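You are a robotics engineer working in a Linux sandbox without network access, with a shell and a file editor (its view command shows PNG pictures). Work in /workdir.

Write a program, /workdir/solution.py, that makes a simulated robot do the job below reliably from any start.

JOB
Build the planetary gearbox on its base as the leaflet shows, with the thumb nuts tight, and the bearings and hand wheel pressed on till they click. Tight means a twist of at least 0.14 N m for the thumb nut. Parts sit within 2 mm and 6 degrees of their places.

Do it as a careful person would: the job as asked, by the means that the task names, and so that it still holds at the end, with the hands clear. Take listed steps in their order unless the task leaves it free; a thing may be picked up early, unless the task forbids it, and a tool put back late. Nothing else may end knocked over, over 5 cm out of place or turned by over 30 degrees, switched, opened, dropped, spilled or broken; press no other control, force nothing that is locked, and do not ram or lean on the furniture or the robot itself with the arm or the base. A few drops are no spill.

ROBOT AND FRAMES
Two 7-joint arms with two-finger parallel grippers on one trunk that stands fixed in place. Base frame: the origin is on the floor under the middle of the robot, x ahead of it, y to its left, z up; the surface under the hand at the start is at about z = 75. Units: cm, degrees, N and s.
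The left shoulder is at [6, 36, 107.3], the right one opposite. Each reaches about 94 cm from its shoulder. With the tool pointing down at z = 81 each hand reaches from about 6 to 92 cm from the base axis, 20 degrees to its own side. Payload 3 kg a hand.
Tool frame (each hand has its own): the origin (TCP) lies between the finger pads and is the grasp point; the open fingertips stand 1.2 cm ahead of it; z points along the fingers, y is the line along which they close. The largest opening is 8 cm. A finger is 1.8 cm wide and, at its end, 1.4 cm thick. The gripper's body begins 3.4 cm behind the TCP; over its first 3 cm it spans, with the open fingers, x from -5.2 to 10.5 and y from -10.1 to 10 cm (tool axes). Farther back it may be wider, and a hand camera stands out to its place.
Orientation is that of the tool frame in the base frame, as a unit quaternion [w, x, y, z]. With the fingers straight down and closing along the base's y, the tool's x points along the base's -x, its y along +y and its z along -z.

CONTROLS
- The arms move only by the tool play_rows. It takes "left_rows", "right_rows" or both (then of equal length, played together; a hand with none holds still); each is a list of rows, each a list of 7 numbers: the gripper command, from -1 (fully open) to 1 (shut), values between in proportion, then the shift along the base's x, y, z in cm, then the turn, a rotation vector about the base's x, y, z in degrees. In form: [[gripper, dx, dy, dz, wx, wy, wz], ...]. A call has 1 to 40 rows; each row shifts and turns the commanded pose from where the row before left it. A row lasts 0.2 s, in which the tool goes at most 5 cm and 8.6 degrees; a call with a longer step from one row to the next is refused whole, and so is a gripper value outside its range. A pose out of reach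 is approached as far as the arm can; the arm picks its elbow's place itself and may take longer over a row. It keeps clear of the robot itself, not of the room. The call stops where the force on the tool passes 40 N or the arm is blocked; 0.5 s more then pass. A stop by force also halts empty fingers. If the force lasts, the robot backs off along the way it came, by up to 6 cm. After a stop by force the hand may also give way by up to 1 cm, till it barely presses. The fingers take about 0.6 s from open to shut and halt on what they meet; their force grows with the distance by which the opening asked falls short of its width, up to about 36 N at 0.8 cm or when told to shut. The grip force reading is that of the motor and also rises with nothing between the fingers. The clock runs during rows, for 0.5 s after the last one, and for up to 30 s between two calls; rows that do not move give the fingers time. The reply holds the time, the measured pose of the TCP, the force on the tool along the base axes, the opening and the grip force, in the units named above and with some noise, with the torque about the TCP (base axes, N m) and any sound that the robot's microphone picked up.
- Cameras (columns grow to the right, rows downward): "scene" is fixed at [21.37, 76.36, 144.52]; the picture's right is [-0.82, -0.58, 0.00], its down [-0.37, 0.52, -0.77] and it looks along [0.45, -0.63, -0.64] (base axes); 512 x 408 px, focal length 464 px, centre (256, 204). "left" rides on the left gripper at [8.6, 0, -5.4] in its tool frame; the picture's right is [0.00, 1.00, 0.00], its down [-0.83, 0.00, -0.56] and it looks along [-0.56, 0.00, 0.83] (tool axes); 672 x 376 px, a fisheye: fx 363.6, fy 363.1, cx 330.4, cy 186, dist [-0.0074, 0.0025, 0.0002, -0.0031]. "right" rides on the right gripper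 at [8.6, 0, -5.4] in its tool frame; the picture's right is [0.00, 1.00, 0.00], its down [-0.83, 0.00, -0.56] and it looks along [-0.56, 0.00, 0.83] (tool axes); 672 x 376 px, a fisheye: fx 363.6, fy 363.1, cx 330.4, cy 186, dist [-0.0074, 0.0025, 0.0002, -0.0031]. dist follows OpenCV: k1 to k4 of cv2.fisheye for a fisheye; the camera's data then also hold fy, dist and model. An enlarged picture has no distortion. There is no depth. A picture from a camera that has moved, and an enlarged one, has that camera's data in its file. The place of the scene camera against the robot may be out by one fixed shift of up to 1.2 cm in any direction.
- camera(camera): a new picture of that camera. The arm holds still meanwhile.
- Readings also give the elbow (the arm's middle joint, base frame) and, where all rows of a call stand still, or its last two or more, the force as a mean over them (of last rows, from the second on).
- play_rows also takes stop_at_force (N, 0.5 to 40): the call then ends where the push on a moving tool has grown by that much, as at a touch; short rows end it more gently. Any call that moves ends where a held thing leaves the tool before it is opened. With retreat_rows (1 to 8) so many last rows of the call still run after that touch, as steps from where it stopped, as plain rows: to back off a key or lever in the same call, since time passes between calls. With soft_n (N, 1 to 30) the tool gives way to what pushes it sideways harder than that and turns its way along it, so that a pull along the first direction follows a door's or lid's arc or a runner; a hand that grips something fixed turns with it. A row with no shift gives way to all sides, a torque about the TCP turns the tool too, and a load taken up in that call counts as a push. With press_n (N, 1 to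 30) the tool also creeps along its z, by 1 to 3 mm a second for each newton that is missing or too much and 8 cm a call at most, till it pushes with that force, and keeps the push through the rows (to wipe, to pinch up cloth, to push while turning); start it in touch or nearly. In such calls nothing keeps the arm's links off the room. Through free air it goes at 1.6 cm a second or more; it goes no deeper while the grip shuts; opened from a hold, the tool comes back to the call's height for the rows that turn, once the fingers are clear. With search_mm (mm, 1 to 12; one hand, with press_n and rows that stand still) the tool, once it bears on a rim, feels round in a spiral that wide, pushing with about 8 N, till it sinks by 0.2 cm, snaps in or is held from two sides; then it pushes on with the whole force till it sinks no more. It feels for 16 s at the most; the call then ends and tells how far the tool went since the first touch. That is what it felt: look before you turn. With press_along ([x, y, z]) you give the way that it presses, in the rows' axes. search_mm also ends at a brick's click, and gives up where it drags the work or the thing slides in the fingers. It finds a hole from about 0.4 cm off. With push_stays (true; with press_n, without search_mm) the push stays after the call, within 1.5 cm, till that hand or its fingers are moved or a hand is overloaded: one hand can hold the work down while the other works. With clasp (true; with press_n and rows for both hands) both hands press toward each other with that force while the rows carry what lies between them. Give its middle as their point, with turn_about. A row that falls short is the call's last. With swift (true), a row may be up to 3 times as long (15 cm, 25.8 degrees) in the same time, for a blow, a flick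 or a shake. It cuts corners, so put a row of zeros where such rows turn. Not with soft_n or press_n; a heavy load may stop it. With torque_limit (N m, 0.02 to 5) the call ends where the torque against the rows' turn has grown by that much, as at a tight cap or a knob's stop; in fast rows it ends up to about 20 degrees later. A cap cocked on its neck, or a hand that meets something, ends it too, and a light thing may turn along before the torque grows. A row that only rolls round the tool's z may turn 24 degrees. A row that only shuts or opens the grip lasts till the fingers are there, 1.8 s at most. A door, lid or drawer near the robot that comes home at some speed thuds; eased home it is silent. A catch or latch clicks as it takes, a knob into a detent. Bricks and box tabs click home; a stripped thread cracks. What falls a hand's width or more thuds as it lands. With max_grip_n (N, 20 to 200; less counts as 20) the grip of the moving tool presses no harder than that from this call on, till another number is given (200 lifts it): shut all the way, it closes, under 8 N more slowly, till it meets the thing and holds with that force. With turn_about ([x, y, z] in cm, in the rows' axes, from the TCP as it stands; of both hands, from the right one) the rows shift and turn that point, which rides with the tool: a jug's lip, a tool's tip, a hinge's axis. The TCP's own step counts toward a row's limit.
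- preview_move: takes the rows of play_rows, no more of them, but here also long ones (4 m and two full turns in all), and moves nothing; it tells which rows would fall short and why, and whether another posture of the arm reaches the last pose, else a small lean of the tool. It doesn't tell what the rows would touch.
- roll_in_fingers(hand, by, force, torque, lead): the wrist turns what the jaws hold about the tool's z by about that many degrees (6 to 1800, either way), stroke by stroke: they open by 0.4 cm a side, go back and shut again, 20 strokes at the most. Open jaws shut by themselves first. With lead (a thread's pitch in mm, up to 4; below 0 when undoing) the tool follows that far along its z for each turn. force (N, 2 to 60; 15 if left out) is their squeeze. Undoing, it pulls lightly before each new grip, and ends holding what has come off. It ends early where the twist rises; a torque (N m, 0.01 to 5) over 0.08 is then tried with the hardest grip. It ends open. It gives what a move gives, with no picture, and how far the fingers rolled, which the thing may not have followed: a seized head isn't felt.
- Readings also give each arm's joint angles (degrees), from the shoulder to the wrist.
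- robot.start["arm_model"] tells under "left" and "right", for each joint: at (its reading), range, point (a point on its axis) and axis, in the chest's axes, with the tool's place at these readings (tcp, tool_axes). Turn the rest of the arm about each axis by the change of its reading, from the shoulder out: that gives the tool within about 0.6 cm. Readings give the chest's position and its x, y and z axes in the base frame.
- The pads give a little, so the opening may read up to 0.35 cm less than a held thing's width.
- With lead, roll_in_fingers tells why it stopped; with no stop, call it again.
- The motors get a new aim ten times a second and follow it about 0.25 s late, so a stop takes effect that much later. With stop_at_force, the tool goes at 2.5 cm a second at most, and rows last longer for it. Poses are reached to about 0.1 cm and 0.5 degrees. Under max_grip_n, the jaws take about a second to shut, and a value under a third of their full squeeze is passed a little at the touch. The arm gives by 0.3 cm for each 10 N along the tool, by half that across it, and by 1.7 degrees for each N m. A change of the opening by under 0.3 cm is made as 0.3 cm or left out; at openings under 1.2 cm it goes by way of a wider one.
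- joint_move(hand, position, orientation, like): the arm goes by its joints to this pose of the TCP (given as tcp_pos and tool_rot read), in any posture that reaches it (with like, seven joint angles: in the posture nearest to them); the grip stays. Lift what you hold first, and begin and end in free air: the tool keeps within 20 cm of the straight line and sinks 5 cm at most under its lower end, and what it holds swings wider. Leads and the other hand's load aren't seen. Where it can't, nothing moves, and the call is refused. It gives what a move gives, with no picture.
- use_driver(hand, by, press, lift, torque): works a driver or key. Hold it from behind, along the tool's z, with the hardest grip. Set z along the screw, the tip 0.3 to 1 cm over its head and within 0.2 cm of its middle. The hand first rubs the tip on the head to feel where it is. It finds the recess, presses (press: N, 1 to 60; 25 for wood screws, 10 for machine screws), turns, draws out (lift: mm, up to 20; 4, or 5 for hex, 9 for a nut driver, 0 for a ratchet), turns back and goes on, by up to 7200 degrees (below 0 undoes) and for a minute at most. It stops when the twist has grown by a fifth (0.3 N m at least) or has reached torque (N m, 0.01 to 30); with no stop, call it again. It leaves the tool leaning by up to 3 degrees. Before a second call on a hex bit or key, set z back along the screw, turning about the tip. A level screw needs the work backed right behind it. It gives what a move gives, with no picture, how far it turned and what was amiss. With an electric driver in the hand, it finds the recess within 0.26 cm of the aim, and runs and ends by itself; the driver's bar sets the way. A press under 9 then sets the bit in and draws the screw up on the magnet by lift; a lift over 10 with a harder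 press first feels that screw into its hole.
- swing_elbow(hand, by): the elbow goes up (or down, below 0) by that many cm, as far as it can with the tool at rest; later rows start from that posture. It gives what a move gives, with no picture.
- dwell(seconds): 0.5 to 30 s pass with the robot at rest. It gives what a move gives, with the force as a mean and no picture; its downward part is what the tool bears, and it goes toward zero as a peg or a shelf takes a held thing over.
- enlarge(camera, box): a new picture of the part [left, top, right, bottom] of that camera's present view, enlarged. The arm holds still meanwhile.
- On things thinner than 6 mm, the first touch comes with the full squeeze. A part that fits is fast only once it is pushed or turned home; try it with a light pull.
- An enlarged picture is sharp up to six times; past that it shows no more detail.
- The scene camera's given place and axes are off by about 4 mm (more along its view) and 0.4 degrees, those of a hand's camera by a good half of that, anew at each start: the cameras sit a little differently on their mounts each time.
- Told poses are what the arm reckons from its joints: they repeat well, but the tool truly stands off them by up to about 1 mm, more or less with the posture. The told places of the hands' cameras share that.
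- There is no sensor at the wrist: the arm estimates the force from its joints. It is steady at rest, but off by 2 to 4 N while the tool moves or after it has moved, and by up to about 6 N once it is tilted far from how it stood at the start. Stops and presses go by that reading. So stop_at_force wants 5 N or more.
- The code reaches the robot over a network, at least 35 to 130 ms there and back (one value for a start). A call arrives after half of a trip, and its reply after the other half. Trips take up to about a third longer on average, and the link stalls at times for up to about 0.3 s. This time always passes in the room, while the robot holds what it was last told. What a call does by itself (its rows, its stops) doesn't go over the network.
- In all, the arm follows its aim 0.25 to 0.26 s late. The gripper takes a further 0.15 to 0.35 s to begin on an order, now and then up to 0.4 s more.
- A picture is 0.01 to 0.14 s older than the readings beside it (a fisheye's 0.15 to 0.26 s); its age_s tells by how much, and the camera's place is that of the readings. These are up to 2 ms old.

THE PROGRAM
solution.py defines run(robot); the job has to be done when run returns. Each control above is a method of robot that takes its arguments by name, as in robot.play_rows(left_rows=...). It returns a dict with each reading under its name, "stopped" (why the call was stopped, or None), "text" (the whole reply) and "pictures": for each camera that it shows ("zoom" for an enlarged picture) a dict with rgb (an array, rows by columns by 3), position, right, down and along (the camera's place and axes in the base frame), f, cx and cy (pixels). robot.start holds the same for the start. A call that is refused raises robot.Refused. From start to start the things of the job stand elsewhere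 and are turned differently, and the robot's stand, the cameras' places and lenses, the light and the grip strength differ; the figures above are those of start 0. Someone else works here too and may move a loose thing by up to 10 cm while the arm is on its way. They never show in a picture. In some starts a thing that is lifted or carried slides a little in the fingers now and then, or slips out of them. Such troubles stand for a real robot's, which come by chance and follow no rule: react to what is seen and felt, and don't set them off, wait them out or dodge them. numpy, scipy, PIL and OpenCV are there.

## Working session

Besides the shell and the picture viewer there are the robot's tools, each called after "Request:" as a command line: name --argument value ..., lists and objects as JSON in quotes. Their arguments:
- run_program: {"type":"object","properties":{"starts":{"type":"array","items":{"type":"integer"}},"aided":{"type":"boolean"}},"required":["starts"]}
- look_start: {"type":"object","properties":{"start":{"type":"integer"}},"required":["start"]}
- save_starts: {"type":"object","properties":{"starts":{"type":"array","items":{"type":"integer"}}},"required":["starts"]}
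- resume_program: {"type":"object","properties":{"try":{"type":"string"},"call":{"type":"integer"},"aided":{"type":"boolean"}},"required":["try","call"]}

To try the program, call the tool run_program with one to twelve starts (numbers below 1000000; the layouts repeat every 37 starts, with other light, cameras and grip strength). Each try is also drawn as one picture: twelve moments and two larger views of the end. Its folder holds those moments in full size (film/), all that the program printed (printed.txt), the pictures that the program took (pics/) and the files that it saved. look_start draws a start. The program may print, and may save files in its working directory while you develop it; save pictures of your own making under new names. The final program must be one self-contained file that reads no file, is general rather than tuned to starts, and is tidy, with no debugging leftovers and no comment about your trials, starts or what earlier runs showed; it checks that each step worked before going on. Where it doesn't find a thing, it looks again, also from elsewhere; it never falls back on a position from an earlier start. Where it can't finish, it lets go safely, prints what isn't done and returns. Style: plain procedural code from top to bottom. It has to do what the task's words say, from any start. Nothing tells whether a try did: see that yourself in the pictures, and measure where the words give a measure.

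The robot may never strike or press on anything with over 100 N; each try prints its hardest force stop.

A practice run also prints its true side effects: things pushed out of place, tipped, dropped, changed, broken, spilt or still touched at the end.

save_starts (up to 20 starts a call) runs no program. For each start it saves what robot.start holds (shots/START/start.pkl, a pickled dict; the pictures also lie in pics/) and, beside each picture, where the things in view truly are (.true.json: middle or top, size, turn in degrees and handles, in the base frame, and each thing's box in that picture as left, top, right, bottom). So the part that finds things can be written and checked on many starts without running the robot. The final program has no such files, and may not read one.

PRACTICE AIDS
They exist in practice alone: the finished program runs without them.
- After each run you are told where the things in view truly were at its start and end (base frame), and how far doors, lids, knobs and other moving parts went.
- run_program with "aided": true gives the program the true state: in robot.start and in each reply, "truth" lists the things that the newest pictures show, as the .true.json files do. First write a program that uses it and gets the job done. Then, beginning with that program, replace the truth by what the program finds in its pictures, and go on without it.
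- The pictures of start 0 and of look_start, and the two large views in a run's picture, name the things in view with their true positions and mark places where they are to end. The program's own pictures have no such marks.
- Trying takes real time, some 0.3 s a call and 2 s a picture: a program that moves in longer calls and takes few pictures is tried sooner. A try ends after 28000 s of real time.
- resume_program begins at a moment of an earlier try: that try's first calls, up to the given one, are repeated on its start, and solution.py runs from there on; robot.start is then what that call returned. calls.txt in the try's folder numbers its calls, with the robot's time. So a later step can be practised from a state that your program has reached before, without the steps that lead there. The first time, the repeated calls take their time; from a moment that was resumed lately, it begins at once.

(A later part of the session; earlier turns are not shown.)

```bash
cd /workdir && grep -l "set down output" runs/*/log.txt; grep -n -B7 -A1 "slipped out" runs/02[0-8]*/log.txt | cut -c1-230 | head -120
```

```text
runs/026_start6/log.txt
runs/028_start43/log.txt
runs/023_start3/log.txt-268-  held bearing [ 66.24 -10.39  77.42] yaw 80.4 tilt [-0.1  0.3] s 0.90 moved [-0.02  0.11  0.  ] [-0.  0.  0.] w 2.86 dbg_0686 
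runs/023_start3/log.txt-269-  set down bearing [ 66.27 -10.51  75.4 ] yaw 79.9 tilt [0. 0.] s 0.00
runs/023_start3/log.txt-270-pick left bearing [ 66.27 -10.51  75.4 ] yaw 79.9 tilt [0. 0.] s 0.00 -> [72.3 11.6 82.5] turn=0 offset=0.21 height=0.9 lean=-36 cost=0.55 take_yaw=49.91 put_yaw=61.64 rooms=[9.0, 0.03]
runs/023_start3/log.txt-271-  located bearing [ 66.3  -10.57  75.4 ] yaw 79.9 tilt [-0.  0.] s 0.94 [ 0.03 -0.06 -0.  ] -0 dbg_0697
runs/023_start3/log.txt-272-  located bearing [ 66.34 -10.57  75.4 ] yaw 79.9 tilt [-0. -0.] s 0.96 [ 0.04  0.   -0.  ] -0 dbg_0702
runs/023_start3/log.txt-273-    [706] >> stopped in row 6 (left hand): the held thing left the tool; the commanded pose is now the measured one | 
runs/023_start3/log.txt-274-    [706] play: p [ 66.71 -10.25  80.28] err [ 0.05 -0.06  0.01] F [-0.9, -0.9, -0.2] M [-0.14, -0.03, -0.11] w 0.0 t 1075.3
runs/023_start3/log.txt:275:Setback: the bearing slipped out of the fingers
runs/023_start3/log.txt-276-=== call 707 BACKOFF t 1076.5 real 1595 cpu 223
--
runs/026_start0/log.txt-18-pick left bearing [66.45 48.24 75.4 ] yaw -0.0 tilt [ 0. -0.] s 0.96 -> [78.2 15.3 76.6] turn=0 offset=0.26 height=0.48 lean=4 cost=0.21 take_yaw=30.0 put_yaw=0.45 rooms=[0.5, 0.09]
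runs/026_start0/log.txt-19-  located bearing [66.41 48.2  75.39] yaw 0.0 tilt [-0. -0.] s 0.91 [-0.04 -0.04 -0.01] 0 dbg_0089
runs/026_start0/log.txt-20-  located bearing [66.4  48.2  75.38] yaw 0.0 tilt [-0. -0.] s 0.83 [-0.01 -0.01 -0.01] 0 dbg_0094
runs/026_start0/log.txt-21-  held bearing [66.44 48.13 78.33] yaw -0.0 tilt [-0.3 -0.1] s 0.76 moved [-0.01 -0.1  -0.03] [ 0.1 -0.4 -0. ] w 2.86 dbg_0100 
runs/026_start0/log.txt-22-  grip turn=0 offset=0.42 height=0.46 lean=2.8 cost=0.22 take_yaw=40.0 put_yaw=0.45 rooms=[0.6, 0.09]
runs/026_start0/log.txt-23-    [102] >> stopped in row 7 (left hand): the held thing left the tool; the commanded pose is now the measured one | heard: thud
runs/026_start0/log.txt-24-    [102] play: p [72.1  30.95 86.77] err [-5.65 15.52 -0.02] F [-1.2, 1.1, 0.7] M [-0.18, 0.01, 0.02] w 0.0 t 247.9
runs/026_start0/log.txt:25:Setback: the bearing slipped out of the fingers
runs/026_start0/log.txt-26-=== call 103 BACKOFF t 249.0 real 827 cpu 146
--
runs/026_start19/log.txt-267-pick right cover [ 74.4  -23.93  75.4 ] yaw 82.3 tilt [0. 0.] s 0.93 -> [74.8 -3.2 75.4] turn=0 offset=-0.3 height=0.2 lean=0 cost=0.02 take_yaw=82.32 put_yaw=30.0 rooms=[0.46, 0.46]
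runs/026_start19/log.txt-268-  located cover [ 74.38 -23.83  75.37] yaw 82.2 tilt [-0.  0.] s 0.90 [-0.02  0.11 -0.03] -0 dbg_0715
runs/026_start19/log.txt-269-  located cover [ 74.4  -23.77  75.37] yaw 82.2 tilt [-0.  0.] s 0.86 [ 0.02  0.06 -0.  ] -0 dbg_0720
runs/026_start19/log.txt-270-  held cover [ 74.39 -23.81  78.35] yaw 82.1 tilt [0.1 0.4] s 0.87 moved [-0.06 -0.03 -0.05] [-0.   0.4  0.1] w 5.87 dbg_0726 
runs/026_start19/log.txt-271-  grip turn=0 offset=-0.3 height=0.2 lean=0 cost=0.02 take_yaw=82.21 put_yaw=30.0 rooms=[0.46, 0.46]
runs/026_start19/log.txt-272-    [727] >> stopped in row 6 (right hand): the held thing left the tool; the commanded pose is now the measured one | 
runs/026_start19/log.txt-273-    [727] play: p [ 74.47 -23.42  87.15] err [ 0.07  0.07 -0.06] F [1.9, 0.2, 1.0] M [-0.08, 0.23, 0.11] w 3.67 t 1078.0
runs/026_start19/log.txt:274:Setback: the cover slipped out of the fingers
runs/026_start19/log.txt-275-=== call 728 BACKOFF t 1079.0 real 1822 cpu 207
--
runs/027_start17/log.txt-16-    [68] >> None | heard: thud
runs/027_start17/log.txt-17-dropped hand wheel [ 82.2 -40.2  75. ]
runs/027_start17/log.txt-18-pick right bearing [ 73.73 -40.41  75.  ] yaw 0.0 tilt [-0.  0.] s 0.91 -> [ 73.7 -40.4  75. ] turn=0 offset=-0.15 height=0.2 lean=0 cost=0.01 take_yaw=-80.0 put_yaw=-70.0 rooms=[0.84, 0.44]
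runs/027_start17/log.txt-19-  located bearing [ 73.89 -40.45  75.  ] yaw 0.0 tilt [-0.  0.] s 0.99 [ 0.16 -0.04 -0.  ] 0 dbg_0072
runs/027_start17/log.txt-20-  located bearing [ 73.87 -40.46  75.03] yaw 0.0 tilt [-0.  0.] s 0.98 [-0.02 -0.01  0.03] 0 dbg_0077
runs/027_start17/log.txt-21-    [81] >> stopped in row 6 (right hand): the held thing left the tool; the commanded pose is now the measured one | 
runs/027_start17/log.txt-22-    [81] play: p [ 73.91 -40.82  79.21] err [-0.06 -0.07 -0.22] F [0.2, -0.9, -2.5] M [-0.03, -0.08, -0.06] w 0.0 t 179.5
runs/027_start17/log.txt:23:Setback: the bearing slipped out of the fingers
runs/027_start17/log.txt-24-=== call 82 BACKOFF t 180.6 real 303 cpu 112
--
runs/028_start40/log.txt-131-pick left upper carrier [69.47 -5.19 75.4 ] yaw -122.2 tilt [-0. -0.] s 0.91 -> [72.3 11.6 79.6] turn=80 offset=0.3 height=0.4 lean=0 cost=0.14 take_yaw=-42.17 put_yaw=-43.0 rooms=[0.87, 0.47]
runs/028_start40/log.txt-132-  located upper carrier [69.61 -5.18 75.39] yaw -122.1 tilt [-0.  0.] s 0.84 [ 0.14  0.01 -0.01] 0 dbg_0338
runs/028_start40/log.txt-133-  located upper carrier [69.6  -5.19 75.41] yaw -122.1 tilt [-0.  0.] s 0.81 [-0.   -0.01  0.02] -0 dbg_0343
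runs/028_start40/log.txt-134-  held upper carrier [69.68 -5.17 78.37] yaw -122.0 tilt [-0.3 -0.2] s 0.78 moved [-0.05  0.05  0.01] [-0.3 -0.  -0.1] w 4.36 dbg_0349 
runs/028_start40/log.txt-135-  grip turn=80 offset=0.3 height=0.4 lean=0 cost=0.14 take_yaw=-42.07 put_yaw=-43.0 rooms=[0.96, 0.47]
runs/028_start40/log.txt-136-    [350] >> stopped in row 6 (left hand): the held thing left the tool; the commanded pose is now the measured one | 
runs/028_start40/log.txt-137-    [350] play: p [69.31 -4.95 86.64] err [-0.07  0.02  0.01] F [0.5, -0.5, 0.4] M [0.15, 0.07, -0.15] w 3.37 t 568.1
runs/028_start40/log.txt:138:Setback: the upper carrier slipped out of the fingers
runs/028_start40/log.txt-139-=== call 351 BACKOFF t 569.2 real 1275 cpu 166
--
runs/028_start42/log.txt-137-pick right upper carrier [ 75.91 -11.06  75.4 ] yaw -0.3 tilt [-0. -0.] s 0.84 -> [74.1  4.7 79.6] turn=80 offset=0.15 height=0.4 lean=0 cost=0.13 take_yaw=79.69 put_yaw=-4.97 rooms=[1.5, 0.47]
runs/028_start42/log.txt-138-  located upper carrier [ 75.86 -11.03  75.38] yaw -0.2 tilt [-0. -0.] s 0.82 [-0.05  0.03 -0.01] 0 dbg_0384
runs/028_start42/log.txt-139-  located upper carrier [ 75.84 -11.02  75.39] yaw -0.4 tilt [-0. -0.] s 0.77 [-0.01  0.01  0.  ] -0 dbg_0389
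runs/028_start42/log.txt-140-  held upper carrier [ 75.83 -11.06  78.4 ] yaw 0.3 tilt [ 0.2 -0.4] s 0.74 moved [ 0.   -0.08  0.01] [-0.2 -0.4 -0.7] w 4.37 dbg_0395 
runs/028_start42/log.txt-141-  grip turn=80 offset=0.15 height=0.4 lean=0 cost=0.13 take_yaw=79.82 put_yaw=-4.97 rooms=[1.48, 0.47]
runs/028_start42/log.txt-142-    [397] >> stopped in row 19 (right hand): the held thing left the tool; the commanded pose is now the measured one | 
runs/028_start42/log.txt-143-    [397] play: p [74.02  4.3  86.55] err [ 0.04 -0.53 -0.05] F [-2.4, -1.0, -0.7] M [-0.03, -0.19, -0.08] w 0.0 t 664.5
runs/028_start42/log.txt:144:Setback: the upper carrier slipped out of the fingers
runs/028_start42/log.txt-145-=== call 398 BACKOFF t 665.6 real 1404 cpu 194
--
runs/028_start43/log.txt-158-pick right upper carrier [ 79.54 -13.46  75.4 ] yaw 0.3 tilt [0. 0.] s 0.00 -> [75.4  3.8 79.6] turn=70 offset=0.3 height=0.4 lean=0 cost=0.14 take_yaw=70.31 put_yaw=10.47 rooms=[1.52, 0.47]
runs/028_start43/log.txt-159-  located upper carrier [ 79.55 -13.48  75.39] yaw 0.7 tilt [-0. -0.] s 0.82 [ 0.01 -0.03 -0.01] 0 dbg_0439
runs/028_start43/log.txt-160-  located upper carrier [ 79.51 -13.48  75.41] yaw 0.6 tilt [-0. -0.] s 0.76 [-0.04  0.    0.01] -0 dbg_0444
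runs/028_start43/log.txt-161-  held upper carrier [ 79.52 -13.51  78.34] yaw 0.7 tilt [-0.1  0.1] s 0.76 moved [ 0.03 -0.02  0.01] [ 0.  -0.  -0.1] w 4.38 dbg_0450 
runs/028_start43/log.txt-162-  grip turn=70 offset=0.3 height=0.4 lean=0 cost=0.14 take_yaw=70.67 put_yaw=10.47 rooms=[1.53, 0.47]
runs/028_start43/log.txt-163-    [452] >> stopped in row 6 (right hand): the held thing left the tool; the commanded pose is now the measured one | heard: thud
runs/028_start43/log.txt-164-    [452] play: p [77.93 -8.11 86.65] err [  2.87 -11.88   0.  ] F [-1.3, 0.1, 0.6] M [-0.16, -0.2, -0.11] w 0.0 t 830.6
runs/028_start43/log.txt:165:Setback: the upper carrier slipped out of the fingers
runs/028_start43/log.txt-166-=== call 453 BACKOFF t 831.7 real 1701 cpu 277
--
runs/028_start49/log.txt-336-  held cover [63.78  6.05 76.91] yaw 79.8 tilt [-0.4 -0.4] s 0.83 moved [-0.05  0.04  0.01] [-0.6 -0.4  0.1] w 5.86 dbg_0832 
runs/028_start49/log.txt-337-  set down cover [63.76  5.99 75.  ] yaw 80.1 tilt [0. 0.] s 0.00
runs/028_start49/log.txt-338-pick left cover [63.76  5.99 75.  ] yaw 80.1 tilt [0. 0.] s 0.00 -> [73.7 10.3 81.9] turn=60 offset=0.3 height=0.2 lean=0 cost=0.02 take_yaw=20.13 put_yaw=21.86 rooms=[0.48, 0.19]
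runs/028_start49/log.txt-339-  located cover [63.51  5.96 75.  ] yaw 80.4 tilt [-0. -0.] s 0.92 [-0.25 -0.03 -0.  ] 0 dbg_0843
runs/028_start49/log.txt-340-  located cover [63.51  5.94 74.99] yaw 80.4 tilt [-0. -0.] s 0.90 [ 0.   -0.02 -0.  ] -0 dbg_0848
runs/028_start49/log.txt-341-    [852] >> stopped in row 6 (left hand): the held thing left the tool; the commanded pose is now the measured one | 
runs/028_start49/log.txt-342-    [852] play: p [63.24  5.83 79.37] err [ 0.01 -0.01 -0.02] F [0.8, 0.6, 1.0] M [-0.25, 0.16, -0.03] w 4.28 t 1287.0
runs/028_start49/log.txt:343:Setback: the cover slipped out of the fingers
runs/028_start49/log.txt-344-=== call 853 BACKOFF t 1288.1 real 2620 cpu 219
```

```bash
cd /workdir && grep -h "SLID" runs/02[0-8]*/log.txt | sed -E 's/tilt \[[^]]*\]//; s/  +/ /g' | cut -c1-170 | head -70
```

```text
 held ring gear [75.68 14.15 85.56] yaw -103.2 s 0.86 moved [-0.17 -0.12 0.05] [ 0.1 -0. 0.1] w 5.85 dbg_0561 SLID
 held sun gear [73.58 3.58 79.53] yaw -3.3 s 0.84 moved [ 0.24 0.05 -0.2 ] [ -2.7 1. -164.5] w 0.77 dbg_0367 SLID
 held upper carrier [72.43 11.47 84.56] yaw -93.5 s 0.82 moved [-0. -0.02 0.41] [-0.1 -0. -0.2] w 4.36 dbg_0357 SLID
 held planet [72.28 4.57 85.09] yaw 45.6 s 0.91 moved [0.23 0.01 0.03] [ 0. -1.1 -0.3] w 1.76 dbg_0278 SLID
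 held sun gear [74.19 4.05 84.81] yaw -167.0 s 0.91 moved [-0.11 0.04 0.21] [ 0.4 -0.7 -0.4] w 0.76 dbg_0354 SLID
 held spacer ring [74.03 4.18 83.93] yaw -69.5 s 0.78 moved [0.03 0.01 0.62] [-0. -0. -0.1] w 5.84 dbg_0439 SLID
 held planet [72.52 4.68 84.92] yaw -114.1 s 0.85 moved [0.08 0.09 0.18] [ 0.1 -0.4 -0.3] w 1.72 dbg_0559 SLID
 held planet [75.43 6.89 81.68] yaw 63.8 s 0.55 moved [ 0.02 -0.04 -0.33] [-0.8 -0.3 -0.5] w 1.78 dbg_0573 SLID
 held planet [75.44 6.97 83.72] yaw 81.0 s 0.46 moved [-0. 0.13 0.86] [ -1.3 0.1 -19.2] w 1.78 dbg_0580 SLID
 held planet [75.44 6.8 82.67] yaw 101.8 s 0.55 moved [ 0.01 -0.03 -0.36] [0.6 0.5 1.6] w 1.78 dbg_0585 SLID
 held planet [75.72 7.11 81.36] yaw 101.3 s 0.54 moved [-0.24 0.02 0.15] [0.1 0.2 2.1] w 1.78 dbg_0596 SLID
 held planet [75.52 6.89 81.24] yaw 103.8 s 0.61 moved [-0.04 -0.01 -0.28] [-0.2 -0.2 -0.3] w 1.78 dbg_0604 SLID
 held planet [75.69 7.26 80.29] yaw 103.2 s 0.67 moved [-0.27 0.02 0.97] [-0.2 -0.1 0.5] w 1.78 dbg_0608 SLID
 held planet [78.82 16.54 79.95] yaw 51.3 s 0.87 moved [ 0.27 -0.02 0.1 ] [ 0.6 -0.6 0.4] w 1.73 dbg_0297 SLID
 held cover [65.44 19.27 76.78] yaw -19.7 s 0.84 moved [0.08 0.05 0.28] [-0.6 -0.2 0.2] w 5.81 dbg_0753 SLID
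 held cover [75.38 15.23 81.88] yaw 53.8 s 0.79 moved [-0. 0.05 0.63] [0.3 0.1 0.3] w 5.8 dbg_0722 SLID
 held output carrier [72.08 -0.41 85.29] yaw 91.8 s 0.91 moved [ 0.01 -0.03 0.3 ] [ 1.9 -0.3 2.7] w 4.34 dbg_0175 SLID
 held cover [72.17 -0.37 85.19] yaw 175.1 s 0.90 moved [-0.11 0. 0.7 ] [ 0.3 -0.1 0.2] w 5.82 dbg_0729 SLID
 held bearing [63.92 34.05 78.06] yaw -0.0 s 0.95 moved [-0.01 -0.06 0.34] [ 0.3 -0.1 -0. ] w 2.85 dbg_0100 SLID
 held planet [74.51 4.93 85.12] yaw 88.8 s 0.90 moved [0.18 0.11 0.07] [-0.1 0.6 -1. ] w 1.72 dbg_0236 SLID
 held spacer ring [73.99 3.43 84.58] yaw -62.4 s 0.82 moved [-0.06 -0.06 0.5 ] [ 0.1 -0. -0.2] w 5.81 dbg_0433 SLID
 held sun gear [72.02 11.76 85.27] yaw -92.7 s 0.81 moved [ 0.26 0.05 -0.22] [-0.2 -0.3 -0.7] w 0.77 dbg_0316 SLID
 held sun gear [72.45 11.53 80.04] yaw -122.2 s 0.91 moved [-0.14 0.02 0.16] [ 0.3 -0.7 -0.4] w 0.77 dbg_0321 SLID
 held sun gear [77.23 10.87 84.79] yaw -128.8 s 0.87 moved [ 0.09 -0.04 0.25] [ 0. 0.1 -0.8] w 0.78 dbg_0354 SLID
 held cover [75.74 13.79 85.52] yaw 101.3 s 0.89 moved [ 0.01 -0. 0.43] [-0. -0.2 -0.3] w 5.83 dbg_0680 SLID
 held planet [71.75 9.81 85.14] yaw 76.4 s 0.92 moved [0.3 0.01 0.04] [ 0.1 -2.1 -0.3] w 1.74 dbg_0245 SLID
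 held ring gear [73.52 10.52 84.5 ] yaw -2.8 s 0.82 moved [0.02 0.05 0.62] [-0.1 0.4 -0.1] w 5.8 dbg_0665 SLID
 held bearing [76.95 14.33 84.83] yaw -52.1 s 0.92 moved [ 0.09 -0. 0.31] [ 0.1 0.2 -0. ] w 2.85 dbg_0071 SLID
```

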